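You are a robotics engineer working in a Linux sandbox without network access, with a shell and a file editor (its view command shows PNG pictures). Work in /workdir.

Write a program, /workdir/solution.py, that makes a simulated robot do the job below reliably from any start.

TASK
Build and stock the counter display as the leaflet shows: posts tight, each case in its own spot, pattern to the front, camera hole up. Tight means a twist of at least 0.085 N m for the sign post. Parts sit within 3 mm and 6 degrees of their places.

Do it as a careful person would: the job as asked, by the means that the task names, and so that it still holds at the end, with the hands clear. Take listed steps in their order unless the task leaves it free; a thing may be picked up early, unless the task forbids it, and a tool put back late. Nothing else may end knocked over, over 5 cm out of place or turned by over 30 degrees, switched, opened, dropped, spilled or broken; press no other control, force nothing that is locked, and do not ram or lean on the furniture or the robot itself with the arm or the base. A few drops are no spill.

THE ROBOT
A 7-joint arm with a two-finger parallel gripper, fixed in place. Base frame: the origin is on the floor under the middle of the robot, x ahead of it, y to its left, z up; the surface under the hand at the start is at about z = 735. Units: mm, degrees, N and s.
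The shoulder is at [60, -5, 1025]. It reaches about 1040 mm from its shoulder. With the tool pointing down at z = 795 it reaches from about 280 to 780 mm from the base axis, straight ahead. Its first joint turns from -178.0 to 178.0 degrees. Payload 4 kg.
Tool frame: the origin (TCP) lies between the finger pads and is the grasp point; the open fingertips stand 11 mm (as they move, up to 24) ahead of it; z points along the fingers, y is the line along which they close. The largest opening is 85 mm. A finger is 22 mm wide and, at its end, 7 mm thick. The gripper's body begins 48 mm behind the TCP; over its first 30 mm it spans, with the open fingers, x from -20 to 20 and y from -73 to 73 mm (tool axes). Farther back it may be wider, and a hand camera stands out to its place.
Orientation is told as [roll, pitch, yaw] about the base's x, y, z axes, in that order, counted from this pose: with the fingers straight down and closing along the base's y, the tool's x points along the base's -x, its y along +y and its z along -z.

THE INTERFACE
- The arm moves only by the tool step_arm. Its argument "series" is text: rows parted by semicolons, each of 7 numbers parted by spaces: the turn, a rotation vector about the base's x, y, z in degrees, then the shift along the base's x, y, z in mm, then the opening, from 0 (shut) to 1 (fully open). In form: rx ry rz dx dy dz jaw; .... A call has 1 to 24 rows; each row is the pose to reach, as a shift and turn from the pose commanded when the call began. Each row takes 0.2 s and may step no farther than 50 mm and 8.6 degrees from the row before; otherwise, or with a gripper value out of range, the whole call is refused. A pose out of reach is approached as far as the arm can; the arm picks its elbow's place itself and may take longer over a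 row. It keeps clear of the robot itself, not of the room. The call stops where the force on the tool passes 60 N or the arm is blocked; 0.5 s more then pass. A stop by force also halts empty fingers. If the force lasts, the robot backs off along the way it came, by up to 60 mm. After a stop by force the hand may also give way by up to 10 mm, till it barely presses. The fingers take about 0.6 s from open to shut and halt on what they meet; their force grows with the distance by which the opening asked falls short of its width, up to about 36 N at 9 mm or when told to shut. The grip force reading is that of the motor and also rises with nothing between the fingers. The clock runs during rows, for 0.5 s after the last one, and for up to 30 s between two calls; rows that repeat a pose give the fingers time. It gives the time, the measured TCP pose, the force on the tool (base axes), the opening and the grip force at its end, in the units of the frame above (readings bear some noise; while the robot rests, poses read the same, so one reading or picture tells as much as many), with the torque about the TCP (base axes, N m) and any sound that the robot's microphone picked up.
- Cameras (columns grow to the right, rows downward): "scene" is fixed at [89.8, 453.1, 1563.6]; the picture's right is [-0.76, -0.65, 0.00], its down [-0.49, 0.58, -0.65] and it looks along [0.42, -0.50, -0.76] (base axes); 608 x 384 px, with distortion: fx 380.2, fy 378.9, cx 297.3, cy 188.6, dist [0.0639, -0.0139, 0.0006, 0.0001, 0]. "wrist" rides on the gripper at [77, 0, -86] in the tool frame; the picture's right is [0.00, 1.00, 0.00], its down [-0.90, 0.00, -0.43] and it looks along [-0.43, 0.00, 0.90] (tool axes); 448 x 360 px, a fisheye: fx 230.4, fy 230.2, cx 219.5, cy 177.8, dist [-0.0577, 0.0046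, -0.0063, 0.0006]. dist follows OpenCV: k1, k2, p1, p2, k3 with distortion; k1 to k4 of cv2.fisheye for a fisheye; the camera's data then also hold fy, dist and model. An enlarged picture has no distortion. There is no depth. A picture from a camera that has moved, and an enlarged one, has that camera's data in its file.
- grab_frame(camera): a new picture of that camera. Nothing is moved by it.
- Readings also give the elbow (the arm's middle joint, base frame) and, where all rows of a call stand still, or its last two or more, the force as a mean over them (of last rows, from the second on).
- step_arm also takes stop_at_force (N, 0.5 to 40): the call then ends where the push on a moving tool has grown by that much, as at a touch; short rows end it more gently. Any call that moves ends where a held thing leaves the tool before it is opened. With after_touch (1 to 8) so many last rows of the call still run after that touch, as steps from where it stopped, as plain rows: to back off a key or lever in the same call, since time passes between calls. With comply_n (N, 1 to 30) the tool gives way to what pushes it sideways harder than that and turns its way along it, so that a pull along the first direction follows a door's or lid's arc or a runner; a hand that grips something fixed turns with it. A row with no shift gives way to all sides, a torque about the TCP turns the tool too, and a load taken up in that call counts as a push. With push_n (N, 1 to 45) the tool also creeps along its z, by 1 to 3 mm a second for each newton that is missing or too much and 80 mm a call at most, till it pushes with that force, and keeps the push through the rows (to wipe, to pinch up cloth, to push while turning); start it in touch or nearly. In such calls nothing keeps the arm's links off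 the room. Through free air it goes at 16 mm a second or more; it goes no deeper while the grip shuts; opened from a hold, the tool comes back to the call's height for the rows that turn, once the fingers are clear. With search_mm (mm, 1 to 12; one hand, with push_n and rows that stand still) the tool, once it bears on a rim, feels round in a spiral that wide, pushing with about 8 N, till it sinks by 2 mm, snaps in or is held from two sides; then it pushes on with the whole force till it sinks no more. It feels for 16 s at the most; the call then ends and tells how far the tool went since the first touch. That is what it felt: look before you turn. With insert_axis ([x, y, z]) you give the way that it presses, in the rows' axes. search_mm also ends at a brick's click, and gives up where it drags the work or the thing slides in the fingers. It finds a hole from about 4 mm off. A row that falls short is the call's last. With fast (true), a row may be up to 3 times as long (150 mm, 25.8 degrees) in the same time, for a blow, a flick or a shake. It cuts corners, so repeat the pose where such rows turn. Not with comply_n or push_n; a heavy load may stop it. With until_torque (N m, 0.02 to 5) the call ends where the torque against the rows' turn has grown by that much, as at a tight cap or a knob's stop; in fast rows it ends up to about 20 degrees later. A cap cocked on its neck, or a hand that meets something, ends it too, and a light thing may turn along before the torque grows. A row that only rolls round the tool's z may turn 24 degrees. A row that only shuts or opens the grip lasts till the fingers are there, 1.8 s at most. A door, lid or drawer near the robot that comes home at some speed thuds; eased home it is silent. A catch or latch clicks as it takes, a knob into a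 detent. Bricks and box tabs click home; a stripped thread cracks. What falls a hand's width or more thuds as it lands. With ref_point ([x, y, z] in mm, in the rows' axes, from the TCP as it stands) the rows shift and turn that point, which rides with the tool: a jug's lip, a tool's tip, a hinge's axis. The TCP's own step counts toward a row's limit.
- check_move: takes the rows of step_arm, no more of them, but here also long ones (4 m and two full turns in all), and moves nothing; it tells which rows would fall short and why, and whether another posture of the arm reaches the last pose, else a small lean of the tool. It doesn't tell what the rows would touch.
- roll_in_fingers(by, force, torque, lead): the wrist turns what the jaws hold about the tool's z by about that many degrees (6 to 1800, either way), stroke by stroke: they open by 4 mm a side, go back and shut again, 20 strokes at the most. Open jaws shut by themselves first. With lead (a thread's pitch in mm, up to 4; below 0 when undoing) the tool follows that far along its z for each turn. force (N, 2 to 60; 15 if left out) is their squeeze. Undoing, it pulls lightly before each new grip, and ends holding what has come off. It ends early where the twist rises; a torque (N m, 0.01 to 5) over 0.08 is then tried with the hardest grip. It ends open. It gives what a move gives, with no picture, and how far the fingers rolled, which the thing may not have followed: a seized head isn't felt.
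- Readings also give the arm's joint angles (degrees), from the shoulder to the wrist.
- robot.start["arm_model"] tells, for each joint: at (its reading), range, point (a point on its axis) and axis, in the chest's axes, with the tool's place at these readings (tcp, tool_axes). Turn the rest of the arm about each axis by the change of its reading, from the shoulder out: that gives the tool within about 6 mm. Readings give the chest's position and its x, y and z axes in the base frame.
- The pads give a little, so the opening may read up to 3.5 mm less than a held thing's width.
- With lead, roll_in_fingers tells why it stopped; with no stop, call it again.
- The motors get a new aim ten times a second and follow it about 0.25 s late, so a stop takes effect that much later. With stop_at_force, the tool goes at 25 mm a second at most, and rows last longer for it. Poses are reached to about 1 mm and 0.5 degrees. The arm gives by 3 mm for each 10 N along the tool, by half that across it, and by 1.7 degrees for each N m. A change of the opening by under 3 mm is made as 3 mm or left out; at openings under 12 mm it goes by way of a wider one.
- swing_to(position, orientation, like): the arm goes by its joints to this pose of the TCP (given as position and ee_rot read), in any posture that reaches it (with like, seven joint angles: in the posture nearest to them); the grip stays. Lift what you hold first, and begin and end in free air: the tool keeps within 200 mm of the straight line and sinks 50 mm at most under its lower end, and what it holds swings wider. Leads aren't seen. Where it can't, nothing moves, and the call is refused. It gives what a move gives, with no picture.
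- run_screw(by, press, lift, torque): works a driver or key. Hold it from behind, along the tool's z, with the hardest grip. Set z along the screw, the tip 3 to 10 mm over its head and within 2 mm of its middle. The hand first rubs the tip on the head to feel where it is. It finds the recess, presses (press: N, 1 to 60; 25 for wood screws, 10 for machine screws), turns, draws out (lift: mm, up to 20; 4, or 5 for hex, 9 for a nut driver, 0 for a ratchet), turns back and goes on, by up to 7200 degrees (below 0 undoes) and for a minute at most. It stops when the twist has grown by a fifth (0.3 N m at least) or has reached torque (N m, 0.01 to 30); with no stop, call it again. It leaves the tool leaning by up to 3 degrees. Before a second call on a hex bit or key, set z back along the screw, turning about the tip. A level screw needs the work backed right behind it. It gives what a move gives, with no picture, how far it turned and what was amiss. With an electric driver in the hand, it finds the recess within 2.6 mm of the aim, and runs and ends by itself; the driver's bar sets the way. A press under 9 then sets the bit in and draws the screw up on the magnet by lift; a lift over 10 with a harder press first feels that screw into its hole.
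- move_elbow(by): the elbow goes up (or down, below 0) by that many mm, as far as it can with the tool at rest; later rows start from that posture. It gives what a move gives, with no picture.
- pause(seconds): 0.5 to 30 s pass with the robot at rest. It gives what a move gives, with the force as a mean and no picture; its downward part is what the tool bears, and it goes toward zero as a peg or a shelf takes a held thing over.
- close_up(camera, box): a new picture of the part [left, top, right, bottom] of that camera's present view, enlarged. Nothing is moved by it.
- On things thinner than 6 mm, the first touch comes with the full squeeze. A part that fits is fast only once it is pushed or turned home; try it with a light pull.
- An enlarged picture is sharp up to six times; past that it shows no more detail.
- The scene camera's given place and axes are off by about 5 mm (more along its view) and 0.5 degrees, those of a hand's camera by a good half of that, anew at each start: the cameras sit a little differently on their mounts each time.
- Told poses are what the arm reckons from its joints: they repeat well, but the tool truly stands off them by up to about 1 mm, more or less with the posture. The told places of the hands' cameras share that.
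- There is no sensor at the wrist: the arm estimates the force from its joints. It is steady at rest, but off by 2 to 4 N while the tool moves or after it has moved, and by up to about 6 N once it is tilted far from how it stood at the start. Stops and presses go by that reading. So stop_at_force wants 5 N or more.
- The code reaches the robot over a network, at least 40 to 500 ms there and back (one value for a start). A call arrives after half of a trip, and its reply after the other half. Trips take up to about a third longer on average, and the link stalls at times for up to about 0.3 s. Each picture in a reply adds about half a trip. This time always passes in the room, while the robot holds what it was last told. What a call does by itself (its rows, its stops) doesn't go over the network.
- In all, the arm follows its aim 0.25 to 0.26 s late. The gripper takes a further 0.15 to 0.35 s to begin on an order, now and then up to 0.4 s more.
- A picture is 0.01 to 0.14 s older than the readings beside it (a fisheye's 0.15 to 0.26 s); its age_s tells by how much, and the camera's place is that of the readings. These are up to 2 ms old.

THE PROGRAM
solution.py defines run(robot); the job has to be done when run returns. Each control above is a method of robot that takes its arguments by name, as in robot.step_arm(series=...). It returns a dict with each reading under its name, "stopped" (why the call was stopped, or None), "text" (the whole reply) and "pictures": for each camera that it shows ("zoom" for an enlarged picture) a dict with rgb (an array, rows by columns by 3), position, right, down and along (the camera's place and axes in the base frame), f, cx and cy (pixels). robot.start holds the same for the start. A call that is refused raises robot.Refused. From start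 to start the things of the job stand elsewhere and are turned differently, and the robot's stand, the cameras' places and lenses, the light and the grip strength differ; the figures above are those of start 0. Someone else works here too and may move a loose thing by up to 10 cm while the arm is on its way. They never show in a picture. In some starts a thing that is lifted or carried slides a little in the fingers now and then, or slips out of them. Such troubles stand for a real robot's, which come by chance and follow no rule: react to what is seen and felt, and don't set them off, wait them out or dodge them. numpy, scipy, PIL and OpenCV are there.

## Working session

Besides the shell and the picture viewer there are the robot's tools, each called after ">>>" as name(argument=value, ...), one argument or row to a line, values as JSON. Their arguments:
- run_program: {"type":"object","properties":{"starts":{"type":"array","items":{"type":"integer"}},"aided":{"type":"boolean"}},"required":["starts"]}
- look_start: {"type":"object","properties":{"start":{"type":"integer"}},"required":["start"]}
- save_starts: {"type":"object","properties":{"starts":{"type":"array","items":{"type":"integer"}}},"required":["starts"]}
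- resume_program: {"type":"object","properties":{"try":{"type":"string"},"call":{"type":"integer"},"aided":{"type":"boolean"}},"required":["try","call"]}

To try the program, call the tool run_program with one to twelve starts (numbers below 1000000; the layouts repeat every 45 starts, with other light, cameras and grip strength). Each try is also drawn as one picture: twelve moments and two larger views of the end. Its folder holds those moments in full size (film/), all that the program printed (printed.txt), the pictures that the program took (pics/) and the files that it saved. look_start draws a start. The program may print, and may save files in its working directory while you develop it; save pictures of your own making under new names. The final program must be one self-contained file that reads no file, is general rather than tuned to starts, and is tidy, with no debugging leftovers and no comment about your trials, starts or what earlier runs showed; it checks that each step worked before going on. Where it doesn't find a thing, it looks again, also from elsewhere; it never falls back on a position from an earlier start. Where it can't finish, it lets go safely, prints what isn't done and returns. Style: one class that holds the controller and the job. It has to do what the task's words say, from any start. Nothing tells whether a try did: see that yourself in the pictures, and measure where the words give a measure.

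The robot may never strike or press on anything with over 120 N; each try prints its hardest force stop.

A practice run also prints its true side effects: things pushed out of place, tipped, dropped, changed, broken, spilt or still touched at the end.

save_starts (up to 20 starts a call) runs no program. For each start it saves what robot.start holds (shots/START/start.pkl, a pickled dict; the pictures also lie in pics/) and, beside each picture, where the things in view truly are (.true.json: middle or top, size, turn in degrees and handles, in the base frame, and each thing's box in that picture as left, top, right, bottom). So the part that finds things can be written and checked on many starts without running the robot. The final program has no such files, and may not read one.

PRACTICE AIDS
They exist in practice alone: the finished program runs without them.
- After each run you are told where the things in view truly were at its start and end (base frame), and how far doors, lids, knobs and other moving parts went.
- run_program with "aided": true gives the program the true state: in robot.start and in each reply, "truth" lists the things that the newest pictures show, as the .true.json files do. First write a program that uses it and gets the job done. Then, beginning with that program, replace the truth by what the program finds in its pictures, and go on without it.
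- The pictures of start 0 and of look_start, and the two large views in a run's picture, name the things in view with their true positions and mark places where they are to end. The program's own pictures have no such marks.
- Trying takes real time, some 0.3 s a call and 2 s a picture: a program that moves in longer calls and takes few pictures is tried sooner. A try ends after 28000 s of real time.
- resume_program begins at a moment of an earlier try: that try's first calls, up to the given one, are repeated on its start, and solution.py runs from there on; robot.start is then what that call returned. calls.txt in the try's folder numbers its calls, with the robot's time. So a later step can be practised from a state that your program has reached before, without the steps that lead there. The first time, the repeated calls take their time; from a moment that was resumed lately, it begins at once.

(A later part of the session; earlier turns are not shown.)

```bash
cd /workdir/dev/src; cat e_class.py
```

```text
class DisplayBuilder:
    """The controller and the job. A step that goes wrong raises RuntimeError and is tried again."""

    def __init__(self, robot):
        self.robot = robot
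        self.reading = robot.start
        self.opening = FULL_OPENING
        self.steps = leaflet()
        self.parts = []
        self.plinth = self.tray = self.rack = self.held = None
        self.deck = MAT + 18
        self.grip = np.eye(4)
        self.keep_out = [box((-1500, -1500, 0), (1500, 1500, MAT))]
        points = np.array(robot.start['arm_model']['point'])
        self.shoulder = robot.start['chest position'] + np.r_[points[0, :2], points[1, 2]] @ robot.start['chest axes']
        self.keep_out.append(box(self.shoulder - (50, 50, 400), self.shoulder + 50))
        self.mount_error = np.eye(4)
        self.lens = self.as_view(robot.start['pictures']['wrist'])
        self.mount = inv(self.tool) @ self.lens.camera

    # ------------------------------------------------------------ the arm

    @property
    def tool(self):
        turn = Rotation.from_euler('xyz', self.reading['ee_rot'], degrees=True).as_rotvec(degrees=True)
        return pose(self.reading['position'], turn) @ DOWN

    def bearing(self, points):
        offset = points - self.shoulder
        return np.degrees(np.arctan2(offset[..., 1], offset[..., 0]))

    def posture(self, tools):
        """Joint angles with the elbow up, and the strain: 0 for an easy pose, over 1 for one out of reach."""
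        pointing = tools[..., :3, 2]
        wrist = tools[..., :3, 3] - WRIST * pointing
        line, reach = unit(wrist - self.shoulder), norm(wrist - self.shoulder, axis=-1, keepdims=True)
        out = np.clip((UPPER_ARM ** 2 - FOREARM ** 2 + reach ** 2) / (2 * reach), -UPPER_ARM, UPPER_ARM)
        upper = out * line + np.sqrt(UPPER_ARM ** 2 - out ** 2) * unit(UP - line * line[..., 2:])
        fore = wrist - self.shoulder - upper
        bend = angle(fore, pointing)
        roll = np.degrees(np.arctan2(dot(fore, tools[..., :3, 1]), dot(fore, tools[..., :3, 0])))
        pitch = angle(upper, UP) * np.sign(dot(upper[..., :2], line[..., :2]))
        joints = np.stack([self.bearing(wrist), pitch, 0 * bend, angle(upper, fore), 0 * bend, bend, roll], -1)
        reach = reach[..., 0]
        strain = np.max([(258 - reach) / 20, (reach - 700) / 28, (bend - 104) / 10, (np.abs(roll) - 155) / 18], 0)
        return joints, np.maximum(strain, 0)

    def unwound(self, tool, roll=None):
        """A tool pose's coordinates, with the yaw counted as the last joint has to turn for it."""
        joints = self.posture(tool)[0]
        return coordinates(tool, joints[0] + 180 + (joints[6] if roll is None else roll))

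    def here(self):
        return self.unwound(self.tool, self.reading['joint angles'][6])

    def command(self, name, **arguments):
        try:
            self.reading = getattr(self.robot, name)(**arguments)
        except self.robot.Refused as refusal:
            raise RuntimeError(f'{name} was refused: {refusal}') from None
        return self.reading['stopped']

    def send(self, shifts, turns, **options):
        rows = [(*turn, *shift, self.opening / FULL_OPENING) for shift, turn in zip(shifts, turns)]
        return self.command('step_arm', series=';'.join(' '.join(f'{v:.3f}' for v in row) for row in rows), **options)

    def follow(self, start, goal, pace, **options):
        """Goes straight from one set of coordinates to another, at about pace mm a row. Tells what stopped it."""
        rows = max(norm((goal - start)[:3]) / pace, norm((goal - start)[3:]) / min(5.0, 0.4 * pace))
        legs = int(rows / 21) + 1
        share = np.linspace(0, 1, int(rows / legs) + 2)
        if not options:
            share = share ** 2 * (3 - 2 * share)
        for leg in range(legs):
            tools = tool_pose(start + np.outer((leg + np.r_[share, 1, 1]) / legs, goal - start))
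            stop = self.send(tools[1:, :3, 3] - tools[0, :3, 3], turn_of(tools[1:] @ inv(tools[0])), **options)
            if stop:
                return stop
        return None

    def slide(self, goal, pace=8.0, **options):
        """A short straight move. Tells what stopped it."""
        start = self.here()
        return self.follow(start, coordinates(goal, start[5]), pace, **options)

    def move(self, goal, pace=8.0):
        """A short straight move that nothing should stop."""
        stop = self.slide(goal, pace)
        if stop:
            raise RuntimeError(f'a move was stopped: {stop}')

    def trim(self, goal):
        """Comes down to a pose, always by the same run-up, until the lag of the joints is allowed for."""
        point = (0, 0, 0) if self.held is None else self.grip[:3, 3]
        aside = unit(np.cross(UP, goal[:3, 3] - self.shoulder))
        run_up = np.outer((1.5, 1.5, 0, 0, 0, 0, 0, 0), aside) + np.outer((8, 8, 7, 5, 3, 1.5, 0, 0), UP)
        self.move(raised(goal, 8))
        for repeat in range(5):
            miss = apply(goal, point) - apply(self.tool, point)
            if repeat and norm(miss[:2]) < 0.35:
                break
            stop = self.send(miss + run_up, 0 * run_up)
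            if stop:
                raise RuntimeError(f'a move was stopped: {stop}')

    def sink(self, goal, pace, force):
        """Goes down to a pose, or until a touch, with no turn. Tells how far above it the tool stays."""
        point = (0, 0, 0) if self.held is None else self.grip[:3, 3]
        way = apply(goal, point) - apply(self.tool, point)
        shares = np.r_[np.linspace(0, 1, min(int(norm(way) / pace), 21) + 2)[1:], 1]
        self.send(np.outer(shares, way), np.zeros((len(shares), 3)), stop_at_force=force)
        return (self.tool - goal)[2, 3]

    def set_jaws(self, opening):
        self.opening = float(np.clip(opening, 0, FULL_OPENING))
        self.send(np.zeros((2, 3)), np.zeros((2, 3)))

    # ------------------------------------------------------------ routes

    def obstacles(self, *but):
        boxes = [moved(part.pose, part.shape.boxes) for part in self.parts
                 if not any(part is other for other in but)]
        return np.concatenate([self.keep_out, *boxes])

    def load(self):
        """The boxes that ride on the tool."""
        hand = hand_boxes(self.reading['grip_width'])
        return hand if self.held is None else np.concatenate([hand, moved(self.grip, self.held.shape.boxes)])

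    def waypoints(self, start, goal):
        """The two ends, points over them and nearer to the arm, and points before the display."""
        points = [start, goal]
        places = [] if self.plinth is None else apply(self.plinth.pose, list(product((-260, 0, 260), (-130, -200), [0])))
        places = [np.r_[place[:2], max(start[2], goal[2]) + rise] for place in places for rise in (0, 60, 160)]
        for end, rise, pull in product((start, goal), (0, 25, 50, 90, 140, 200, 270, 350), (0, 80)):
            places.append(end[:3] + rise * UP + pull * unit((self.shoulder - end[:3]) * (1, 1, 0)))
        points += [np.r_[place, (start + share * (goal - start))[3:]] for place in places for share in (0, 0.5, 1)]
        points = np.array(points)
        return points[np.sort(np.unique(points.round(1), axis=0, return_index=True)[1])]

    def best_route(self, start, goal):
        """The corners of the cheapest free way, or None. A leg is checked only once a way wants to use it."""
        load, obstacles = self.load(), self.obstacles(self.held)
        ends = tool_pose([start, goal])
        least_gap = min(4.0, clearance(ends, load, obstacles).min() - 0.5)
        most_strain = max(1.0, self.posture(ends)[1].max() + 0.05)

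        def tolls(coords):
            tools = tool_pose(coords)
            gaps, strain = clearance(tools, load, obstacles), self.posture(tools)[1]
            allowed = (gaps >= least_gap) & (strain <= most_strain)
            return np.where(allowed, 0.15 * (25 - gaps) ** 2 + 15 * strain ** 2, np.inf)

        points = self.waypoints(start, goal)
        points = points[np.isfinite(tolls(points))]
        lengths = norm((points[:, None] - points) * (1, 1, 1, 3, 3, 1), axis=2)
        costs = 25 + lengths * (1.1 + np.add.outer(*[tolls(points)] * 2) / 40)
        checked, best, best_cost = set(), None, np.inf
        for turn in range(1500 if least_gap > -3 else 0):
            totals, before = dijkstra(costs, indices=1, return_predecessors=True)
            if totals[0] >= best_cost or (best is not None and turn > 80):
                break
            way = [0]
            while way[-1] != 1:
                way.append(before[way[-1]])
            for a, b in {tuple(sorted(leg)) for leg in zip(way, way[1:])} - checked:
                toll = tolls(np.linspace(points[a], points[b], int(lengths[a, b] / 10) + 2)).sum()
                costs[a, b] = costs[b, a] = 25 + lengths[a, b] + toll
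                checked.add((a, b))
            if costs[way[:-1], way[1:]].sum() < best_cost - 1e-6:
                best, best_cost = points[way], costs[way[:-1], way[1:]].sum() - 1e-6
        return best

    def travel(self, goal):
        """Goes to a pose by a route that keeps the hand and what it holds clear of the bench."""
        start, goal = self.here(), self.unwound(goal)
        if norm(goal - start) < 0.3:
            return
        way = self.best_route(start, goal)
        if way is None:
            raise RuntimeError('there is no free route')
        for corner in way[1:]:
            stop = self.follow(coordinates(self.tool, start[5]), corner, 30.0 if self.held is None else 18.0)
            if stop:
                raise RuntimeError(f'the way was stopped: {stop}')
            start = corner
            if abs(self.reading['joint angles'][2]) > 30 and abs(self.reading['joint angles'][6]) < 140:
                self.command('move_elbow', by=150)

    def raise_elbow(self):
        """Rises over the bench and takes up the posture that the planning assumes."""
        self.move(raised(self.tool, max(0.0, SURVEY_LEVEL + 20 - self.tool[2, 3])), 25.0)
        bearing = float(self.bearing(self.tool[:3, 3]))
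        for aside, reach, roll in product((0, 20, -20), (400, 450), (0, 60, -60, 120, -120)):
            if abs(self.reading['joint angles'][2]) < 20 and self.reading['joint angles'][1] > 0:
                return
            place = apply(pose(self.shoulder, (bearing + aside) * UP), (reach, 0, SURVEY_LEVEL + 20 - self.shoulder[2]))
            yaw = (bearing + aside + roll) % 360 - 180
            with suppress(RuntimeError):
                self.command('swing_to', position=place.tolist(), orientation=[0.0, 0.0, yaw],
                             like=self.posture(tool_pose((*place, 0, 0, yaw)))[0].tolist())

    # ------------------------------------------------------------ looking

    def as_view(self, picture):
        left, _, right = np.linalg.svd(np.c_[picture['right'], picture['down'], picture['along']])
        told = pose(picture['position'])
        told[:3, :3] = left @ right
        return SimpleNamespace(
            tool=self.tool, told=told, camera=told @ self.mount_error, centre=np.array([picture['cx'], picture['cy']]),
            focal=np.array([picture['f'], picture.get('fy', picture['f'])]),
            dist=np.array(picture['dist']) if picture.get('model') == 'fisheye' else None,
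            image=cv2.GaussianBlur(np.asarray(picture['rgb'], np.float32), (0, 0), 0.7), maps={},
            hand=moved(self.tool, hand_boxes(self.reading['grip_width'])))

    def wide_view(self):
        return self.as_view(self.robot.grab_frame(camera='wrist')['pictures']['wrist'])

    def close_view(self, points, margin=10):
        """A close-up that takes in the points."""
        self.lens.camera = self.tool @ self.mount @ self.mount_error
        pixels = project(self.lens, points)
        size = np.array(self.lens.image.shape[1::-1])
        half = np.clip(np.ptp(np.clip(pixels, 0, size), axis=0).max() / 2 + margin, 38, 125)
        middle = np.clip((pixels.min(0) + pixels.max(0)) / 2, half + 1, size - half - 1)
        frame = np.r_[middle - half, middle + half].astype(int).tolist()
        return self.as_view(self.robot.close_up(camera='wrist', box=frame)['pictures']['zoom'])

    def vantage(self, point, distance, used=(), level=0.0, subject=None):
        """A free pose nearby from which the camera looks down on a point, away from the used poses."""
        eye_in_tool, obstacles = self.mount[:3, 3], self.obstacles(self.held)
        options = []
        for yaw, lean, stretch in product(range(0, 360, 30), LOOK_LEANS, (1, 1.2, 1.5, 1.9)):
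            tool = tool_pose((0, 0, 0, *lean, yaw))
            sight = pose(turn=(0, -10, 0))[:3, 2] * distance * stretch
            tool[:3, 3] = point - tool[:3, :3] @ (eye_in_tool + sight)
            options.append((tool, 0.6 * norm(lean) + 40 * (stretch - 1)))
        tools, costs = map(np.array, zip(*options))
        joints, strain = self.posture(tools)
        eyes = (tools @ self.mount)[:, :3, 3]
        costs += 0.08 * np.abs(joints[:, 6] - self.reading['joint angles'][6]) + 0.3 * angle(eyes - point, UP)
        costs += 30 * strain ** 2 + 1e3 * (strain > 0.8) + 1e3 * (tools[:, 2, 3] < level)
        costs += 1e3 * (clearance(tools, self.load(), obstacles) < 20)
        costs += 60 * hidden(eyes, point + 5 * UP, self.obstacles(self.held, subject), 4.0)
        for other in used:
            costs += np.maximum(30 - angle(eyes - point, (other @ self.mount)[:3, 3] - point), 0) * 3
        if costs.min() >= 1e3:
            raise RuntimeError('there is no place to look from')
        return tools[costs.argmin()]

    def outline(self, view, members, change):
        """Points, tangents, weights and line numbers of the members' edges that the view shows."""
        eye, found, strangers = view.camera[:3, 3], [], self.obstacles(*members)[1:]
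        for number, part in enumerate(members):
            frame, edges = change @ part.pose, part.shape.edges
            sight = unit(apply(inv(frame), eye) - edges[:, 0])
            one, other = dot(sight, edges[:, 2]) > 0.07, dot(sight, edges[:, 3]) > 0.07
            fold = dot(edges[:, 2], edges[:, 3])
            facing = np.where((fold < 0.8) | (fold > 0.99999), one | other, one ^ other)
            edges, lines = edges[facing], part.shape.lines[facing] * len(members) + number
            points = apply(frame, edges[:, 0])
            shown = inside(view, project(view, points), 5) & ~hidden(points, eye, view.hand, 1.0)
            shown &= ~hidden(points, eye, moved(frame, part.shape.boxes), -0.2, True)
            others = [moved(change @ other.pose, other.shape.boxes) for other in members if other is not part]
            shown &= ~hidden(points, eye, np.concatenate([strangers, *others]), -0.7)
            found.append(np.c_[points, edges[:, 1] @ frame[:3, :3].T, 0 * lines + part.shape.step / 15, lines][shown])
        found = np.vstack(found)
        stride = len(found) // 700 + 1
        return found[::stride, :3], found[::stride, 3:6], found[::stride, 6] * stride, found[::stride, 7]

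    def fit(self, views, members, spread, frame=None, search=True, drop=0.0):
        """The move that lays the members' edges on the views, and the share of the edges that it found."""
        frame = members[0].pose if frame is None else frame
        spread, total = np.array(spread, float), np.zeros(6)
        colour = members[0].colour if len(members) == 1 and members[0].colour != 'wood' else None
        back = inv(frame) @ pose(-drop * UP)
        outlines = [(view, *self.outline(view, members, frame @ back)[:2]) for view in views if search]
        scores = [edge_score(*outline, frame, spread, colour) for outline in outlines if len(outline[1]) > 12]
        if scores:
            total = wide_step(scores) * spread
        change = frame @ pose(total[:3], total[3:]) @ back
        outlines = [(view, inv(change), *self.outline(view, members, change)) for view in views]
        outlines = [outline for outline in outlines if len(outline[2]) > 12]
        if not outlines:
            return np.eye(4), 0.0
        lines = np.concatenate([outline[5] * len(outlines) + k for k, outline in enumerate(outlines)])
        lines = np.unique(lines, return_inverse=True)[1]
        for gate in (1.6, 1.0, 0.7, 0.5, 0.5):
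            matches = []
            for view, undo, points, tangents, weights, _ in outlines:
                points, tangents = apply(change @ undo, points), tangents @ (change @ undo)[:3, :3].T
                offsets, directions, trust, gates = nearest_edges(view, points, tangents, gate, colour)
                matches.append((leverage(change @ inv(back), points, directions), offsets, trust * weights, gates))
            rows, offsets, trust, gates = map(np.concatenate, zip(*matches))
            total += robust_step(rows, offsets, trust, gates, lines, total, spread)
            change = frame @ pose(total[:3], total[3:]) @ back
        counts = importance(rows, np.concatenate([outline[4] for outline in outlines]))
        return change, float(counts @ ((trust > 0) & (np.abs(offsets) < 0.8 * gates)))

    def family(self, part):
        """The part and all that it carries."""
        return [part] + [member for other in self.parts if other.carrier is part for member in self.family(other)]

    def shift(self, part, change):
        for member in self.family(part):
            member.pose = change @ member.pose

    def measure(self, part, views, *spreads, whole=False, least=GOOD_FIT, drops=(0,), **options):
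        """Brings a part's pose up to date if the views show it, searching ever wider while the fit is poor."""
        change, share = np.eye(4), -1.0
        for drop, spread in product(drops, spreads):
            if share < 0.82:
                wider = self.fit(views, self.family(part) if whole else [part], spread, drop=drop, **options)
                change, share = wider if wider[1] > share + 0.06 + drop / 250 else (change, share)
        if share >= least:
            self.shift(part, change)
        return share >= least
```

```bash
cd /workdir/dev/src; cat f_1find.py f_2plan.py
```

```text
    # ------------------------------------------------------------ finding things

    @staticmethod
    def new_part(kind, colour, place, carrier=None):
        return SimpleNamespace(kind=kind, colour=colour, shape=SHAPES[kind], pose=place, carrier=carrier, share=0.0)

    def new_stand(self, kind, place, contents):
        """The tray or the rack, and after it the parts that stand in it."""
        stand = self.new_part(kind, 'wood', place)
        return [stand] + [self.new_part(name, colour, place @ spot_, stand) for name, colour, spot_ in contents]

    def forget(self, part):
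        self.parts = [other for other in self.parts if other is not part]

    def loose(self, kind):
        return [part for part in self.parts if part.kind == kind and part.carrier is None]

    def surest(self, view, options, spread=(3, 3, 3, 0.7, 0.7, 2.5)):
        """Of several guesses, each a list of parts, the one that fits the view best, moved to fit."""
        for members in options:
            change, share = self.fit([view], members, spread)
            for part in members:
                part.pose, part.share = change @ part.pose, share
        best = max(options, key=lambda members: members[0].share, default=None)
        return best if best and best[0].share >= SURE_FIT else None

    def find_plinth(self, view, middle, reach):
        guesses = spot(view, SHAPES['plinth'].face, 'wood', self.deck, middle, reach, 3)
        best = self.surest(view, [[self.new_part('plinth', 'wood', guess @ pose(turn=turn * UP))]
                                  for guess in guesses for turn in (0, 180)])
        return best and best[0]

    def find_tray(self, view, middle, reach):
        guesses = spot(view, SHAPES['tray'].face, 'wood', self.deck - 2, middle, reach, 2)
        best = self.surest(view, [self.new_stand('tray', guess @ pose(turn=turn * UP), TRAY)
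                                  for guess in guesses if norm((guess - self.plinth.pose)[:2, 3]) > 170
                                  for turn in (0, 90, 180, 270)])
        if best:
            self.tray = best[0]
            self.parts += best
            self.shift(self.tray, levelled(self.tray.pose, self.deck - 2) @ inv(self.tray.pose))
            leaflet_stand = box((-170, 0, 0), (230, 40, 305))[None]
            self.keep_out += list(moved(self.tray.pose @ pose((0, 150, -22), (-25, 0, 0)), leaflet_stand))

    def find_rack(self, view, middle, reach):
        """Finds the rack by one of its cases, trying that case in each slot."""
        for colour in ('teal', 'green', 'blue', 'yellow', 'orange'):
            for guess in spot(view, SHAPES['case'].face, colour, MAT + 6, middle, reach, 1):
                if guess[:3, 1] @ self.plinth.pose[:3, 1] < 0:
                    guess = guess @ pose(turn=180 * UP)
                options = [self.new_stand('rack', guess @ inv(slot), RACK) for _, _, slot in RACK]
                self.surest(view, options, (5, 5, 3, 0.4, 0.4, 2.5))
                for members in sorted(options, key=lambda members: -members[0].share):
                    if members[0].share >= SURE_FIT and self.name_cases(view, members[1:]):
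                        self.rack = members[0]
                        self.parts += members
                        return

    @staticmethod
    def name_cases(view, cases):
        """Names the cases by the colours of their tops. Tells whether each colour was there."""
        top = np.array(list(product(np.linspace(-30, 30, 13), (-3, 0, 3), [148])))
        colours = sample(view.image, np.array([project(view, apply(case.pose, top)) for case in cases]))
        votes = np.array([tinted(colours, name).mean(1) for name in CASE_COLOURS])
        names, columns = linear_sum_assignment(-votes)
        for name, column in zip(CASE_COLOURS, columns):
            cases[column].colour = name
        return votes[names, columns].min() > 0.3

    @staticmethod
    def settle(part):
        """Stands a loose part level on the mat or the bench, if it is nearly so."""
        height = part.pose[2, 3]
        level = MAT if height > (MAT + BENCH) / 2 else BENCH
        if part.kind in LOOSE and angle(part.pose[:3, 2], UP) < 1.5 and abs(height - level) < 3:
            part.pose = levelled(part.pose, np.clip(height, level - 1.8, level + 1.2), part.shape.face[2])

    def find_loose(self, view, middle, reach, kinds=LOOSE):
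        """Follows the loose parts round a place, forgets those that are gone and takes note of new ones."""
        for kind in kinds:
            for part in self.loose(kind):
                if norm(part.pose[:2, 3] - middle[:2]) < reach and part is not self.held:
                    shown = len(self.outline(view, [part], np.eye(4))[0])
                    if shown > 60 and not self.measure(part, [view], SPREADS[kind], least=SURE_FIT):
                        self.forget(part)
                    self.settle(part)
        for kind in kinds:
            colour, count = LOOSE[kind]
            missing = count - sum(part.kind == kind for part in self.parts)
            guesses = spot(view, SHAPES[kind].face, colour, MAT, middle, reach, count + 3) if missing > 0 else []
            fresh = [[self.new_part(kind, colour, guess)] for guess in guesses]
            self.surest(view, fresh, SPREADS[kind] + np.array((1, 1, 0, 0, 0, 1)))
            for part, in sorted(fresh, key=lambda members: -members[0].share):
                free = clearance(part.pose[None], part.shape.boxes, self.obstacles(self.held)[1:])[0] > -4
                if part.share >= SURE_FIT and free and missing > 0:
                    self.settle(part)
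                    self.parts.append(part)
                    missing -= 1

    def calibrate(self):
        """Finds how the camera truly sits on the hand, from views of the plinth all round."""
        sights = []
        for height, roll, lean in ((270, 0, 0), (180, -95, 0), (180, 95, 0), (230, 0, 24), (230, 0, -20)):
            bearing = self.bearing(self.plinth.pose[:3, 3])
            tool = tool_pose((*(self.plinth.pose[:3, 3] + height * UP), *pose(turn=bearing * UP)[:2, 0] * lean,
                              bearing + 180 + roll))
            self.travel(tool)
            view = self.close_view(apply(self.plinth.pose, self.plinth.shape.corners))
            change, share = self.fit([view], [self.plinth], (5, 5, 5, 1.5, 1.5, 1.5))
            if share < SURE_FIT:
                return False
            points = self.outline(view, [self.plinth], change)[0][::6]
            sights.append((view, apply(inv(change @ self.plinth.pose), points), project(view, points)))

        def misses(x):
            for view, _, _ in sights:
                view.camera = view.told @ pose(x[:3], x[3:6])
            place = self.plinth.pose @ pose(x[6:9], x[9:])
            return np.concatenate([(project(view, apply(place, points)) - pixels).ravel()
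                                   for view, points, pixels in sights] + [x / (5, 5, 5, .5, .5, .5, 9, 9, 9, 2, 2, 2)])

        best = least_squares(misses, np.zeros(12))
        self.mount_error = pose(best.x[:3], best.x[3:6])
        place = self.plinth.pose @ pose(best.x[6:9], best.x[9:])
        self.deck = place[2, 3]
        self.plinth.pose = levelled(place, self.deck)
        return np.sqrt(np.mean(best.fun ** 2)) < 1.0

    def start_up(self):
        """Finds the plinth, looking round the bench if need be, and calibrates the camera on it."""
        self.raise_elbow()
        bearing = self.bearing(self.tool[:3, 3])
        for aside in (0, 0, 35, -35, 70, -70, 0):
            place = apply(pose(self.shoulder, (bearing + aside) * UP), (420, 0, SURVEY_LEVEL + 20 - self.shoulder[2]))
            self.travel(tool_pose((*place, 0, 0, bearing + aside + 180)))
            self.plinth = self.find_plinth(self.wide_view(), place, 450)
            if self.plinth:
                self.parts = [self.plinth]
                self.travel(pose((self.plinth.pose - self.tool)[:3, 3] * (1, 1, 0)) @ self.tool)
                if self.calibrate():
                    for slot in (step.on[0] for step in self.steps if step.kind == 'card'):
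                        slot.part = self.new_part('slot', None, self.plinth.pose @ slot.seat, self.plinth)
                        self.parts.append(slot.part)
                    return
                self.move(raised(self.tool, SURVEY_LEVEL - self.tool[2, 3]), 25.0)
        raise RuntimeError('the plinth was not found')

    def find_again(self, stand):
        """Looks from well above for the plinth, the tray or the rack, which someone may have moved."""
        used = []
        for _ in range(3):
            used.append(self.vantage(stand.pose[:3, 3], 420, used, SURVEY_LEVEL - 30, stand))
            self.travel(used[-1])
            view, known = self.wide_view(), stand.pose
            for reaches in ([3], [20, 6, 3], [60, 20, 6, 3]):
                for reach in reaches:
                    change, share = self.fit([view], self.family(stand), (reach, reach, 0.1, 0.01, 0.01, reach / 5))
                    self.shift(stand, change)
                if share >= 0.68:
                    return
                self.shift(stand, known @ inv(stand.pose))
        raise RuntimeError(f'the {stand.kind} was not found')

    def complete(self):
        counts = [sum(part.kind == kind for part in self.parts) >= count for kind, (_, count) in LOOSE.items()]
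        return all(counts) and self.tray is not None and self.rack is not None

    def survey(self, enough):
        """Looks over the bench, patch by patch and then from other sides, until enough is known."""
        used = {}
        for patch in [*product((300, 0, -300), [-120]), *product((-300, 0, 300), [160])] * 3:
            if enough():
                return True
            middle = apply(self.plinth.pose, (*patch, 0))
            with suppress(RuntimeError):
                tool = self.vantage(middle, 400, used.setdefault(patch, []), SURVEY_LEVEL - 30)
                used[patch].append(tool)
                if self.tray is None and self.tool[2, 3] < SURVEY_LEVEL - 40:
                    self.move(raised(self.tool, SURVEY_LEVEL - self.tool[2, 3]), 25.0)
                self.travel(tool)
                if self.tray is None or self.rack is None:
                    view = self.wide_view()
                    if self.tray is None:
                        self.find_tray(view, middle, 260)
                    if self.rack is None:
                        self.find_rack(view, middle, 260)
                self.find_loose(self.close_view(middle + ring(200, 0), 0), middle, 220)
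        return enough()

    # ------------------------------------------------------------ choosing grips

    def seat(self, step):
        """Where a step's part belongs, following the play of the parts that carry it."""
        seat = self.plinth.pose @ step.seat
        if not step.on:
            return seat
        ends = np.outer(SIDES, (SHAPES[step.kind].face[0], 0, 0))
        carriers = step.on[0], step.on[-1]
        ends = np.array([apply(inv(seat) @ on.part.pose @ inv(on.seat) @ step.seat, end)
                         for on, end in zip(carriers, ends)])
        return seat @ pose(ends.mean(0) * (1, 1, 0), np.degrees((ends[1] - ends[0])[1] / norm(ends[1] - ends[0])) * UP)

    def difficulty(self, tools, width, *but):
        """The cost of working at each tool pose and of rising from it: near things and near the arm's limits."""
        tools = np.concatenate([raised(tools, by) for by in (0, 14, 32)])
        gaps = clearance(tools, hand_boxes(width + LET_GO), self.obstacles(*but)[1:], 12.0).reshape(3, -1).min(0)
        strain = self.posture(tools)[1].reshape(3, -1).max(0)
        beyond = (strain > 1) | (angle(tools[:len(gaps), :3, 2], -UP) > 57)
        return 0.25 * (12 - gaps) ** 2 + 60 * np.maximum(1 - gaps, 0) + 20 * strain ** 2 + 500 * beyond

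    def best_placing(self, step, part, hold, width):
        """The cost of the best way to set a part down, and the part's poses in the seat as it enters and ends."""
        rule = HANDLING[step.kind]
        turn, cant, short = np.array(list(product(rule.turns, rule.cants, rule.shorts))).T
        tipped = pose(turn=np.outer(cant, unit(np.cross(hold[:3, 1], UP))))
        lift = short + width / 2 * np.abs(np.sin(np.radians(cant)))
        aside = tipped[:, :3, 2] * (1, 1, 0) * (rule.entry - lift[:, None]) / 2
        round_ = pose(turn=np.outer(turn, UP))
        corner = pose((np.sign(hold[0, 3]) * (part.shape.face[0] - CORNER), 0, CORNER))
        tipped = tipped @ corner @ pose(turn=(0, np.sign(hold[0, 3]) * rule.dip, 0)) @ inv(corner)
        enter = round_ @ pose((0, rule.bias, rule.entry)) @ tipped
        end = round_ @ pose(np.outer(lift, UP) - aside) @ tipped
        tools = self.seat(step) @ end @ hold
        costs = self.difficulty(tools, width, part) + 0.8 * np.abs(cant) + 0.6 * short
        if step.kind == 'post':
            costs += 0.1 * np.abs(self.posture(tools)[0][:, 6] - 40)
        best = costs.argmin()
        return costs[best], SimpleNamespace(enter=enter[best], end=end[best], round=round_[best])

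    def best_parking(self, part, top, hold, width):
        """The cost of the best way to lay a part on the mat with one of its axes up, and the tool pose for it."""
        x, y, yaw = np.array([(*place, yaw) for place in PARKING for yaw in range(0, 360, 30)]).T
        places = self.plinth.pose @ pose(np.c_[x, y, 0 * x + MAT - self.deck], np.outer(yaw, UP))
        places = places @ resting(part.shape, top)
        costs = self.difficulty(places @ hold, width, part) + 1e3 * (lowest(places @ hold, hand_boxes(width)) < MAT)
        costs += 10 * (25 - clearance(places, part.shape.boxes, self.obstacles(part)[1:]))
        costs += 0.05 * norm((places - self.plinth.pose)[:, :2, 3], axis=1)
        return costs.min(), places[costs.argmin()] @ hold

    def reaching(self, part, holds, width):
        """The tool poses for some holds, raised to clear what the part lies on, and their costs."""
        tools, hand = part.pose @ holds, np.concatenate([hand_boxes(width), hand_boxes(width + 13)])
        lifts = np.maximum(lowest(part.pose, part.shape.boxes) + 1.7 - lowest(tools, hand), 0)
        tools = pose(np.outer(lifts, UP)) @ tools
        costs = self.difficulty(tools, width + 4, part) + lifts + 1e3 * (lifts > 9)
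        return tools, costs + 0.004 * np.abs(self.posture(tools)[0][:, 6] - self.reading['joint angles'][6])

    def direct_grips(self, step, part):
        """Ways to take a part straight to its seat, each with a function that tells the cost of the rest."""
        rule, face = HANDLING[part.kind], part.shape.face
        cants = np.array(rule.pick_cants, float)
        for yaw, offset, lean, less in product(rule.yaws, rule.offsets, rule.leans, rule.shallower):
            width = 2 * face[1 if yaw % 180 == 0 else 0]
            height = face[2] - rule.depth + less + 11 * abs(np.sin(np.radians(lean)))
            grasp = pose(height * UP, yaw * UP) @ DOWN @ pose((offset, 0, 0))
            wrist = pose(turn=(0, lean, 0)) @ pose(-fingertip(width) * UP)
            tools, costs = self.reaching(part, grasp @ pose(turn=np.outer(cants, AXES[0])) @ wrist, width)
            costs += 2.5 * np.abs(cants) + 0.08 * abs(offset) - 0.04 * offset + 0.2 * abs(lean) + 2 * less
            hold = inv(part.pose) @ tools[0]
            yield SimpleNamespace(cost=costs.min(), tool=tools[costs.argmin()], hold=hold, width=width, slack=3.0,
                                  rest=partial(self.best_placing, step, part, hold, width), parks=False)

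    def parking_grips(self, part):
        """Ways to move a part to a free spot on the mat, a quarter turn nearer to upright if it has fallen."""
        middle, half = part.shape.corners.mean(0), np.ptp(part.shape.corners, axis=0) / 2
        up = AXES[np.argmax(AXES @ part.pose[2, :3])]
        pairs = [(top, across) for top, across in product(AXES, AXES) if across @ up == 0 == across @ top
                 and abs(across) @ half < 30 and (top @ up == 0 or top[2] == up[2] == 1)]
        lean, cant = np.array(list(product(both_ways(10, 20, 30), both_ways(8, 16, 24, 32)))).T
        for top, across in [pair for pair in pairs if pair[0][2] == 1] or pairs:
            width, toward = 2 * abs(across) @ half, -unit(up + top)
            grasp = pose(middle + half * np.sign(up + top) + 16 * toward)
            grasp[:3, :3] = np.c_[np.cross(across, toward), across, toward]
            holds = grasp @ pose(turn=np.outer(lean, AXES[1])) @ pose(turn=np.outer(cant, AXES[0]))
            tools, costs = self.reaching(part, holds @ pose(-fingertip(width) * UP), width)
            for tool, cost, canted in zip(tools, HARD + costs + 0.2 * np.abs(lean) + np.abs(cant), np.abs(cant)):
                hold = inv(part.pose) @ tool
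                yield SimpleNamespace(cost=cost, tool=tool, hold=hold, width=width, slack=3 + canted / 3,
                                      rest=partial(self.best_parking, part, top, hold, width), parks=True)

    def best_grip(self, step, part):
        """The cheapest way to take a part: its cost, the tool pose, the hold and the width between the pads."""
        best = SimpleNamespace(cost=np.inf)
        for plans in (self.direct_grips(step, part), self.parking_grips(part) if part.kind in LOOSE else ()):
            for plan in sorted(plans, key=lambda plan: plan.cost) if best.cost > HARD else ():
                if plan.cost < best.cost:
                    cost, plan.end = plan.rest()
                    plan.cost += cost
                    best = plan if plan.cost < best.cost else best
        return best
```

```bash
cd /workdir/dev/src; cat f_3act.py f_4job.py harness.py main_all.py; cat ../off.py ../mk.sh ../lg.sh ../sub.py
```

```text
    # ------------------------------------------------------------ taking and setting down

    def candidates(self, step):
        """The known parts that would do for a step."""
        taken = [other.part for other in self.steps if other is not step]
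        return [part for part in self.parts if part.kind == step.kind and part.colour == step.colour
                and not any(part is other for other in taken)]

    def choose(self, step):
        """The part that is easiest to take for a step; it is searched for if none is known."""
        if not self.survey(lambda: bool(self.candidates(step))):
            raise RuntimeError('the part was not found')
        own = [part for part in self.candidates(step) if part is step.part]
        return min(own or self.candidates(step), key=lambda part: self.best_grip(step, part).cost
                   + 0.01 * norm((part.pose - self.seat(step))[:2, 3]))

    def close_up_of(self, part):
        return self.close_view(apply(part.pose, part.shape.corners), 16)

    def look_round(self, part):
        """Brings a part's stand and the loose parts near it up to date. Tells whether the part is still known."""
        view = self.wide_view()
        if part.carrier is not None and not self.measure(part.carrier, [view], *STAND_SPREADS, whole=True, least=0.55):
            raise RuntimeError(f'the {part.carrier.kind} was not seen')
        self.find_loose(view, part.pose[:3, 3], 160)
        return any(part is other for other in self.parts)

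    def clear_above(self, tool, least=0.0):
        """The pose raised by at least so much, and farther if the wide open hand needs it."""
        tools = pose(np.outer(np.arange(least, 330, 10), UP)) @ tool
        return tools[np.argmax(clearance(tools, hand_boxes(FULL_OPENING), self.obstacles()) > 8)]

    def fetch(self, step):
        """Takes the part for a step and lifts it clear. A loose part is measured from two sides first."""
        for _ in range(6):
            part = self.choose(step)
            plan, views = self.best_grip(step, part), []
            if plan.cost > 3 * HARD:
                raise RuntimeError('the part cannot be gripped where it lies')
            above = self.clear_above(plan.tool @ pose(-(HANDLING[part.kind].depth + 55) * UP))
            if part.carrier is None:
                sides = np.array([self.clear_above(pose(above[:3, 1] * 60 * side) @ above) for side in SIDES])
                self.travel(sides[np.argmin(sides[:, 2, 3] + 100 * self.posture(sides)[1])])
                views.append(self.close_up_of(part))
            self.travel(above)
            if not self.look_round(part):
                continue
            if self.measure(part, [self.close_up_of(part), *views], SPREADS[part.kind], least=0.7):
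                self.settle(part)
                expected, plan = plan.tool, self.best_grip(step, part)
                if norm((expected - plan.tool)[:3, 3]) < 30 and norm(turn_of(plan.tool @ inv(expected))) < 20:
                    self.take(part, plan)
                    if not plan.parks:
                        return
                    self.park(plan.end @ inv(plan.hold))
            elif part.carrier is None:
                self.forget(part)
        raise RuntimeError('the part was not seen from close by')

    def take(self, part, plan):
        rule = HANDLING[part.kind]
        self.set_jaws(plan.width + 13)
        above = raised(plan.tool, rule.depth + 6)
        self.move(raised(above, max(8.0, (self.tool - above)[2, 3] - 30)))
        self.trim(above)
        if self.sink(plan.tool, 3.0, 8) > 1.5:
            raise RuntimeError('the fingers met something')
        self.set_jaws(plan.width - rule.squeeze)
        if not plan.width - 4.5 < self.reading['grip_width'] < plan.width + plan.slack:
            raise RuntimeError('the fingers did not close on the part')
        self.held, self.width, part.carrier = part, max(plan.width, self.reading['grip_width']), None
        miss = inv(self.tool) @ part.pose @ plan.hold
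        self.grip = pose(miss[:3, 3] * (1, 0, 1), turn_of(miss) * (0, 1, 0)) @ inv(plan.hold)
        self.move(raised(self.tool, 30), 3.0)

    def park(self, place):
        """Lays the held part down on the mat."""
        tool = place @ inv(self.grip)
        self.travel(raised(tool, 35))
        self.sink(raised(tool, -1), 1.5, 5)
        self.let_go()
        self.withdraw()

    def look_at_hand(self, step, earlier=()):
        """Measures how the part sits in the fingers and, in the same pictures, the display. Gives the close-ups.

        Earlier close-ups have the part in the same place before another background, and so tell the two apart.
        """
        part, rule = self.held, HANDLING[self.held.kind]
        part.pose = self.tool @ self.grip
        corners = apply(part.pose, part.shape.corners)
        views = [self.close_view(np.vstack([corners, apply(self.seat(step), ring(35, 0))]))]
        if rule.dip or rule.aside:
            feet = corners[part.shape.corners[:, 2] < 1]
            views.append(self.close_view(feet[np.argsort(apply(inv(self.tool), feet)[:, 0])[-2:]]))
        for view in earlier:
            carried = self.tool @ inv(view.tool)
            view.tool, view.camera, view.hand = self.tool, carried @ view.camera, moved(carried, view.hand)
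        pads = self.tool @ pose((fingertip(self.width) - rule.depth / 2) * UP)
        spreads = [(x, 0.3, z, max(rule.wobble, pitch / 4), pitch, rule.wobble)
                   for x, z, pitch in ((1, 3, 0.1), (2, 5, 3), (5, 10, 8))]
        drops = [drop for drop in (0, 12, 24) if drop < rule.depth]
        if not self.measure(part, [*views, *earlier], *spreads, frame=pads, least=0.65, drops=drops):
            raise RuntimeError('the part was not seen in the hand')
        self.grip = inv(self.tool) @ part.pose
        self.look_at_display([self.wide_view(), views[0]])
        for on in step.on:
            if on.kind != 'post':
                self.measure(on.part, views, (0.5, 0.5, 0.01, 0.01, 0.01, 0.5), search=False)
        return views

    def look_at_display(self, views):
        self.shift(self.plinth, levelled(self.plinth.pose, self.deck) @ inv(self.plinth.pose))
        if not self.measure(self.plinth, views, *STAND_SPREADS, whole=True):
            raise RuntimeError('the plinth was not seen')

    def look_at_posts(self, posts):
        """Measures the tip of the post under the camera, which is far nearer to the hand than the plinth is."""
        tips = [apply(post.pose, ring(8, SHOULDER + 10)) for post in posts]
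        view = self.close_view(max(tips, key=lambda tip: apply(inv(self.tool), tip)[0, 0]))
        change, share = self.fit([view], posts, (1.5, 1.5, 0.3, 0.01, 0.01, 0.01))
        for post in posts if share >= GOOD_FIT else ():
            self.shift(post, change)

    def line_up(self, step):
        """Brings the held part to a little above its seat and measures it. Gives the placing and the close-ups."""
        rule, views = HANDLING[step.kind], []
        for _ in range(4):
            placing = self.best_placing(step, self.held, inv(self.grip), self.width)[1]
            waiting = pose((0, -rule.aside, 16)) @ placing.enter
            self.travel(self.seat(step) @ waiting @ inv(self.grip))
            views = self.look_at_hand(step)
            off = inv(self.seat(step) @ waiting) @ self.held.pose
            if np.abs(apply(off, self.held.shape.corners) - self.held.shape.corners).max() < 7:
                if rule.aside:
                    self.look_at_posts([on.part for on in step.on])
                return placing, views
        raise RuntimeError('the part would not line up')

    def set_down(self, step):
        """Lowers the held part into its seat, a little to one side or another if it catches, and lets go."""
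        for nudge in NUDGES:
            placing, views = self.line_up(step)
            enter, end = pose((*nudge, 2.5)) @ placing.enter, pose((*nudge, 0)) @ placing.end
            self.move(raised(self.seat(step) @ enter @ inv(self.grip), 1.5))
            self.look_at_hand(step, views)
            self.trim(self.seat(step) @ enter @ inv(self.grip))
            left = self.sink(self.seat(step) @ end @ inv(self.grip), 1.2, 6)
            if left < 0.6 * (placing.enter - placing.end)[2, 3]:
                break
            self.move(raised(self.seat(step) @ enter @ inv(self.grip), 2), 2.0)
        else:
            raise RuntimeError('the part did not go in')
        part = step.part = self.held
        self.let_go()
        part.pose, part.carrier = self.seat(step), self.plinth
        if step.kind != 'post':
            self.withdraw()

    def screw(self, step):
        """Lines the hand up with a post that stands on its stud, and turns the post until it is tight."""
        middle = apply(step.part.pose, (SHOULDER - HANDLING['post'].depth + 4 + fingertip(self.width)) * UP)
        tool = tool_pose((*middle, 0, 0, self.here()[5]))
        if norm(self.tool[:3, 3] - middle) > 8:
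            self.travel(raised(tool, 70))
            self.set_jaws(30)
        self.trim(tool)
        for _ in range(6):
            stop = self.command('roll_in_fingers', by=720, force=60, torque=TIGHT, lead=PITCH)
            step.turned += abs(self.reading['fingers rolled'])
            if stop and 'torque asked' not in stop:
                break
            if stop and (step.turned > 1000 or abs(self.reading['fingers rolled']) < 15):
                self.opening = self.reading['grip_width']
                return self.withdraw()
        raise RuntimeError('the post did not get tight')

    def let_go(self):
        self.held.pose = self.tool @ self.grip
        self.set_jaws(self.width + LET_GO)
        self.held = None

    def withdraw(self):
        """Rises until the hand is free, and opens it wide."""
        self.move(raised(self.tool, 22), 3.0)
        self.move(self.clear_above(self.tool, 25))
        self.set_jaws(FULL_OPENING)

    def inspect(self, step):
        """Looks whether a step's part sits in its seat."""
        part = step.part
        self.look_at_display([self.wide_view()])
        seated = (1, 1, 0.4, SPREADS[part.kind][3] if part.kind in ('case', 'card') else 0.05, 0.05, 0.7)
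        seen = self.measure(part, [self.close_up_of(part)], seated, np.multiply(SPREADS[part.kind], 1.5))
        feet = part.shape.corners[part.shape.corners[:, 2] < 1]
        off = apply(inv(self.seat(step)) @ part.pose, feet) - feet
        if step.kind == 'post':
            part.pose = self.seat(step)
        if seen and np.abs(off[:, :2]).max() < 3.8 and off[:, 2].max() < 3.5:
            return
        if step.kind != 'post':
            part.carrier = None
        raise RuntimeError('the part does not sit right')

    def straighten(self, step):
        """A case tips forward in its holder. Rocking it back sets its foot to the front wall, and it stays upright."""
        case, seat = step.part, self.seat(step)
        if apply(inv(self.plinth.pose @ step.seat) @ case.pose, case.shape.face[2] / 2 * UP)[1] > -2.2:
            return
        opening, height = 36.0, case.shape.face[2] - 10
        tools = np.array([[seat @ pose((0, face - 11, height + fingertip(opening)), yaw * UP) @ DOWN
                           for yaw in (90, 270)] for face in (-23, 8)])
        costs = sum(self.difficulty(pair, opening, case) for pair in tools)
        costs += 0.01 * np.abs(self.posture(tools[0])[0][:, 6] - self.reading['joint angles'][6])
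        free, pushed = tools[:, costs.argmin()]
        self.set_jaws(opening)
        self.travel(raised(free, 25))
        self.trim(free)
        self.move(pushed, 2.5)
        self.move(free, 2.0)
        case.pose = seat @ pose((0, -0.8, 0), (1, 0, 0))
        self.withdraw()
        self.inspect(step)

    # ------------------------------------------------------------ the whole job

    def recover(self, trouble):
        """Gets the hand free after something has gone wrong, and finds out what has moved."""
        if self.held is not None and self.reading['grip_width'] < self.width - 4.5:
            self.forget(self.held)
            self.held = None
        if self.held is None:
            self.set_jaws(self.reading['grip_width'] + LET_GO)
            self.withdraw()
        else:
            self.move(raised(self.tool, 15), 3.0)
        for stand in (self.plinth, self.tray, self.rack):
            if stand is not None and (stand.kind in trouble or stand is self.plinth and 'tight' in trouble):
                self.find_again(stand)

    def install(self, step):
        """Does one step of the leaflet, starting over where it goes wrong. Tells whether it is done."""
        for _ in range(4):
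            try:
                if step.part is None or step.part.carrier is not self.plinth:
                    if self.held is None:
                        self.fetch(step)
                    self.set_down(step)
                if step.kind == 'post':
                    self.screw(step)
                self.inspect(step)
                if step.kind == 'case':
                    self.straighten(step)
                return True
            except RuntimeError as trouble:
                print(f'{step.kind}: {trouble}')
                with suppress(RuntimeError):
                    self.recover(str(trouble))
        return False


# ================================================================ development harness
import os, pickle, time, json, traceback
np.set_printoptions(precision=2, suppress=True, linewidth=200)


class Counted:
    def __init__(self, robot, n=0):
        self._r, self.n, self.start, self.Refused = robot, n, robot.start, robot.Refused
        self.truth = robot.start.get('truth')

    def __getattr__(self, name):
        def call(**k):
            self.n += 1
            try: r = getattr(self._r, name)(**k)
            except self.Refused as e:
                self.n -= 1; print('   refused', name, e, {a: b for a, b in k.items() if a != 'series'}); raise
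            with open('moves.txt', 'a') as f: say(self.n, name, r.get('clock'), r.get('position'), r.get('ee_rot'), r.get('contact_force'), r.get('grip_width'), r.get('joint angles'), (k.get('series') or '').split(';')[-1], len((k.get('series') or '').split(';')), file=f)
            if name == 'roll_in_fingers': print('   [%d] rolled' % self.n, r.get('fingers rolled'), r.get('grip_force'))
            if r.get('truth'): self.truth = r['truth']
            if r.get('stopped'): print('   [%d] %s stopped: %s' % (self.n, name, r['stopped']), r.get('position'), r.get('contact_force'))
            if 'left the' in (r.get('stopped') or ''): NOTES.append('[%d] LEFT' % self.n)
            if 'sound' in r.get('text', ''): print('   [%d]' % self.n, [l for l in r['text'].split('\n') if 'sound' in l])
            return r
        return call


def six(T):
    return np.r_[T[:3, 3], turn_of(T)]


def overlay(self, view, members, change, name):
    im = cv2.resize(np.clip(view.image, 0, 255).astype(np.uint8)[:, :, ::-1], None, fx=2, fy=2, interpolation=cv2.INTER_CUBIC)
    P, T, _, _ = self.outline(view, members, change)
    if len(P) > 3:
        off, _, trust, gates = nearest_edges(view, P, T, 0.5, None)
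        for u, ok in zip(project(view, P), (trust > 0) & (np.abs(off) < 0.8 * gates)):
            cv2.circle(im, tuple(int(round(((a + .5) * 2 - .5) * 16)) for a in u), 14, (0, 255, 0) if ok else (0, 0, 255), -1, cv2.LINE_AA, 4)
    os.makedirs('ov', exist_ok=True)
    cv2.imwrite('ov/' + name + '.jpg', im)


class Dev(DisplayBuilder):
    draw = True
    nfit = 0

    def fit(self, views, members, spread, frame=None, search=True, drop=0.0):
        f = members[0].pose if frame is None else frame
        change, share = super().fit(views, members, spread, frame, search, drop)
        self.nfit += 1
        n = getattr(self.robot, 'n', 0)
        print('   [%d] fit#%d %s%s %.2f d=%s -> %s' % (n, self.nfit, members[0].kind, '+' * (len(members) > 1), share, six(inv(f) @ change @ f), six(change @ members[0].pose)))
        if self.draw:
            os.makedirs('fits', exist_ok=True)
            index = lambda q: next((i for i, p in enumerate(self.parts) if p is q), None)
            strip = lambda p: dict(kind=p.kind, colour=p.colour, pose=p.pose.copy())
            pickle.dump(dict(parts=[strip(p) for p in self.parts if not any(p is m for m in members)], members=[strip(m) for m in members], keep_out=self.keep_out, spread=spread, frame=f, search=search, change=change, share=share, held=members[0] is self.held,
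                             views=[{a: b for a, b in v.__dict__.items() if a not in ('image', 'maps')} for v in views]), open('fits/%03d_%d_%s.pkl' % (n, self.nfit, members[0].kind), 'wb'))
            for k, v in enumerate(views): overlay(self, v, members, change, '%03d_%d_%s%d' % (n, self.nfit, members[0].kind, k))
        return change, share

    def as_view(self, picture):
        v = super().as_view(picture); v.call = getattr(self.robot, 'n', 0)
        return v

    def look_at_hand(self, step, earlier=()):
        before = self.grip
        views = super().look_at_hand(step, earlier)
        d = six(self.grip @ inv(before)); d[:3] = (inv(before) @ np.r_[0, 0, 0, 1] - inv(self.grip) @ np.r_[0, 0, 0, 1])[:3]
        if norm(d[:3]) > 3 or norm(d[3:]) > 3: note(self, 'slid %s' % d.round(1))
        return views

    def take(self, part, plan):
        print('  take', part.kind, part.colour, 'hold', coordinates(plan.hold, 0), 'cost %.1f' % plan.cost, 'parks' * plan.parks, 'tool', coordinates(plan.tool, 0), 'j', self.posture(plan.tool))
        if plan.parks or plan.cost > 80: note(self, 'cost %d' % plan.cost + ' parks' * plan.parks)
        super().take(part, plan)
        print('  taken width', self.reading['grip_width'], 'force', self.reading['contact_force'], self.reading['joint angles'])

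    def line_up(self, step):
        p, views = super().line_up(step)
        print('  lined up', step.kind, 'end', six(p.end), 'grip', coordinates(inv(self.grip), 0), self.reading['joint angles'])
        return p, views

    def inspect(self, step):
        try: super().inspect(step)
        finally: print('  inspected', step.kind, six(inv(self.seat(step)) @ step.part.pose), 'on plinth', six(inv(self.plinth.pose) @ step.part.pose))

    def sink(self, goal, pace, force):
        left = super().sink(goal, pace, force)
        if left > 3 + 5.5 * (self.held is not None and self.held.kind == 'post'): note(self, 'caught %.0f' % left)
        print('  sank, left %.1f' % left, 'F', self.reading['contact_force'])
        return left

    def let_go(self):
        print('  let go at', six(inv(self.plinth.pose) @ self.tool @ self.grip), 'F', self.reading['contact_force'])
        super().let_go()

    def save(self):
        d = {k: v for k, v in self.__dict__.items() if k != 'robot'}
        d['reading'] = {k: v for k, v in d['reading'].items() if k != 'pictures'}
        os.makedirs('st', exist_ok=True)
        pickle.dump(d, open('st/%d.pkl' % self.robot.n, 'wb'))
        print('== saved at call', self.robot.n, 'clock', self.reading['clock'], 'real %.0f' % (time.time() - T0), flush=True)

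    @classmethod
    def restore(cls, robot, path):
        self = cls.__new__(cls)
        self.__dict__.update(pickle.load(open(path, 'rb')))
        self.robot = robot
        for p in self.parts: p.shape = SHAPES[p.kind]
        for old, new in zip(self.steps, leaflet()): old.seat = new.seat; old.turned = getattr(old, 'turned', 0)
        return self


NOTES = []


def note(b, text):
    NOTES.append('[%d] %s' % (b.robot.n, text)); print('  NOTE', text)


T0 = time.time()
import builtins
say = builtins.print


def print(*a, **k):
    with open('log.txt', 'a') as f: say(*a, file=f)
    if len(a) == 1 and isinstance(a[0], str) and a[0].split(':')[0] in HANDLING: NOTES.append(a[0][:70])
def run(robot):
    b = Dev(Counted(robot)); b.draw = False
    b.start_up(); print('mount', six(b.mount_error), 'plinth', six(b.plinth.pose))
    ok = b.survey(b.complete); b.save(); b.draw = True
    P = inv(b.plinth.pose)
    print(ok, b.robot.n, ' '.join('%s%s(%d,%d,%d|%.2f)' % (p.kind[:3], (p.colour or ' ')[0] * (p.kind == 'case'), *(P @ p.pose)[:3, 3], p.share) for p in b.parts))
    bad = []
    for k, step in enumerate(b.steps):
        print('=== step', k, step.kind, step.colour)
        if any(on.part is None for on in step.on): bad.append(k); continue
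        try:
            if not b.install(step): bad.append(k)
        except Exception as e:
            say('step', k, step.kind, 'crashed at call', b.robot.n, repr(e)); print(traceback.format_exc()); b.save(); return
        b.save()
        if NOTES: say(k, step.kind, *NOTES); NOTES.clear()
        if b.held is not None: say('still holding at step', k); break
    say('not done:', bad)
import sys, json, glob, pickle, os
sys.path.insert(0, '/workdir/dev')
import lib
from lib import *
import builtins
print = builtins.print
lib.print = builtins.print
class NoRobot:
    n = 0
def load(path):
    b = Dev.restore(NoRobot(), path); b.draw = False
    return b
def pic(path):
    d = json.load(open(path.replace('.png', '.json')))
    d['rgb'] = cv2.imread(path)[:, :, ::-1]
    return d
def view_of(b, path, width=85.0, wide=None):
    d = pic(path)
    v = b.as_view(d)
    if wide: tool = b.as_view(pic(wide)).told @ inv(b.mount)
    else: tool = v.told @ inv(b.mount)
    v.tool = tool
    v.hand = moved(tool, hand_boxes(width))
    return v
def draw(b, v, members, change=np.eye(4), scale=2):
    im = cv2.resize(np.clip(v.image, 0, 255).astype(np.uint8)[:, :, ::-1], None, fx=scale, fy=scale, interpolation=cv2.INTER_CUBIC)
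    P, T, _, _ = b.outline(v, members, change)
    off, _, trust, gates = nearest_edges(v, P, T, 0.5, None)
    for u, ok in zip(project(v, P), (trust > 0) & (np.abs(off) < 0.8 * gates)):
        cv2.circle(im, tuple(int(round(((a + .5) * scale - .5) * 16)) for a in u), 14, (0, 255, 0) if ok else (0, 0, 255), -1, cv2.LINE_AA, 4)
    return im
def pic_of(run, call):
    d = '/workdir/runs/' + run
    looks = [int(l.split()[0]) for l in open(d + '/calls.txt') if 'close_up' in l or 'grab_frame' in l]
    files = sorted((f for f in glob.glob(d + '/pics/*.png') if not os.path.basename(f).startswith('000')), key=lambda f: int(os.path.basename(f).split('_')[0]))
    return files[looks.index(call)]
def quiet():
    lib.print = lambda *a, **k: None
def load_fit(path):
    """-> builder, views, members, record"""
    d = pickle.load(open(path, 'rb')); run = path.split('/')[-3]
    b = DisplayBuilder.__new__(DisplayBuilder); b.keep_out = d['keep_out']
    members = [b.new_part(p['kind'], p['colour'], p['pose']) for p in d['members']]
    b.parts = [b.new_part(p['kind'], p['colour'], p['pose']) for p in d['parts']] + members
    views = []
    for v in d['views']:
        v = SimpleNamespace(**v, maps={})
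        v.image = cv2.GaussianBlur(np.asarray(cv2.imread(pic_of(run, v.call))[:, :, ::-1], np.float32), (0, 0), 0.7); views.append(v)
    return b, views, members, d
def last_state(run, upto=1e9):
    fs = [f for f in glob.glob(f'/workdir/runs/{run}/st/*.pkl') if int(os.path.basename(f)[:-4]) <= upto]
    return load(max(fs, key=lambda f: int(os.path.basename(f)[:-4])))
#!/bin/sh
# usage: mk.sh main.py  -> solution.py
cd /workdir/dev/src
cat a_geom.py b_shapes.py c_vision.py d_job.py e_class.py f_*.py harness.py > ../lib.py 2>/dev/null
[ -n "$1" ] && cat ../lib.py $1 > /workdir/solution.py
python -c "import ast;ast.parse(open('/workdir/solution.py').read())"
#!/bin/sh
# usage: lg.sh run [grep -v pattern]
sed 's/np.float64//; s/; the commanded pose.*got//; s/the force on the tool changed by as much as was asked/FORCE/; s/  */ /g; s/ j (array.*//' /workdir/runs/$1/log.txt | cut -c1-190 | grep -v "^ File\|^ [a-z~^]*[.(=]\|^ *~\|^Traceback\|saved at\|^$" | grep -v "${2:-XXXX}"
def sub(p, *pairs):
    p = '/workdir/dev/src/' + p
    s=open(p).read()
    for a,b in zip(pairs[::2],pairs[1::2]):
        assert s.count(a)==1,(p,a,s.count(a))
        s=s.replace(a,b)
    open(p,'w').write(s)

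def cut(p, start, end, new):
    p='/workdir/dev/src/'+p; s=open(p).read(); i=s.index(start); j=s.index(end,i) if end else len(s)
    open(p,'w').write(s[:i]+new+s[j:])
```

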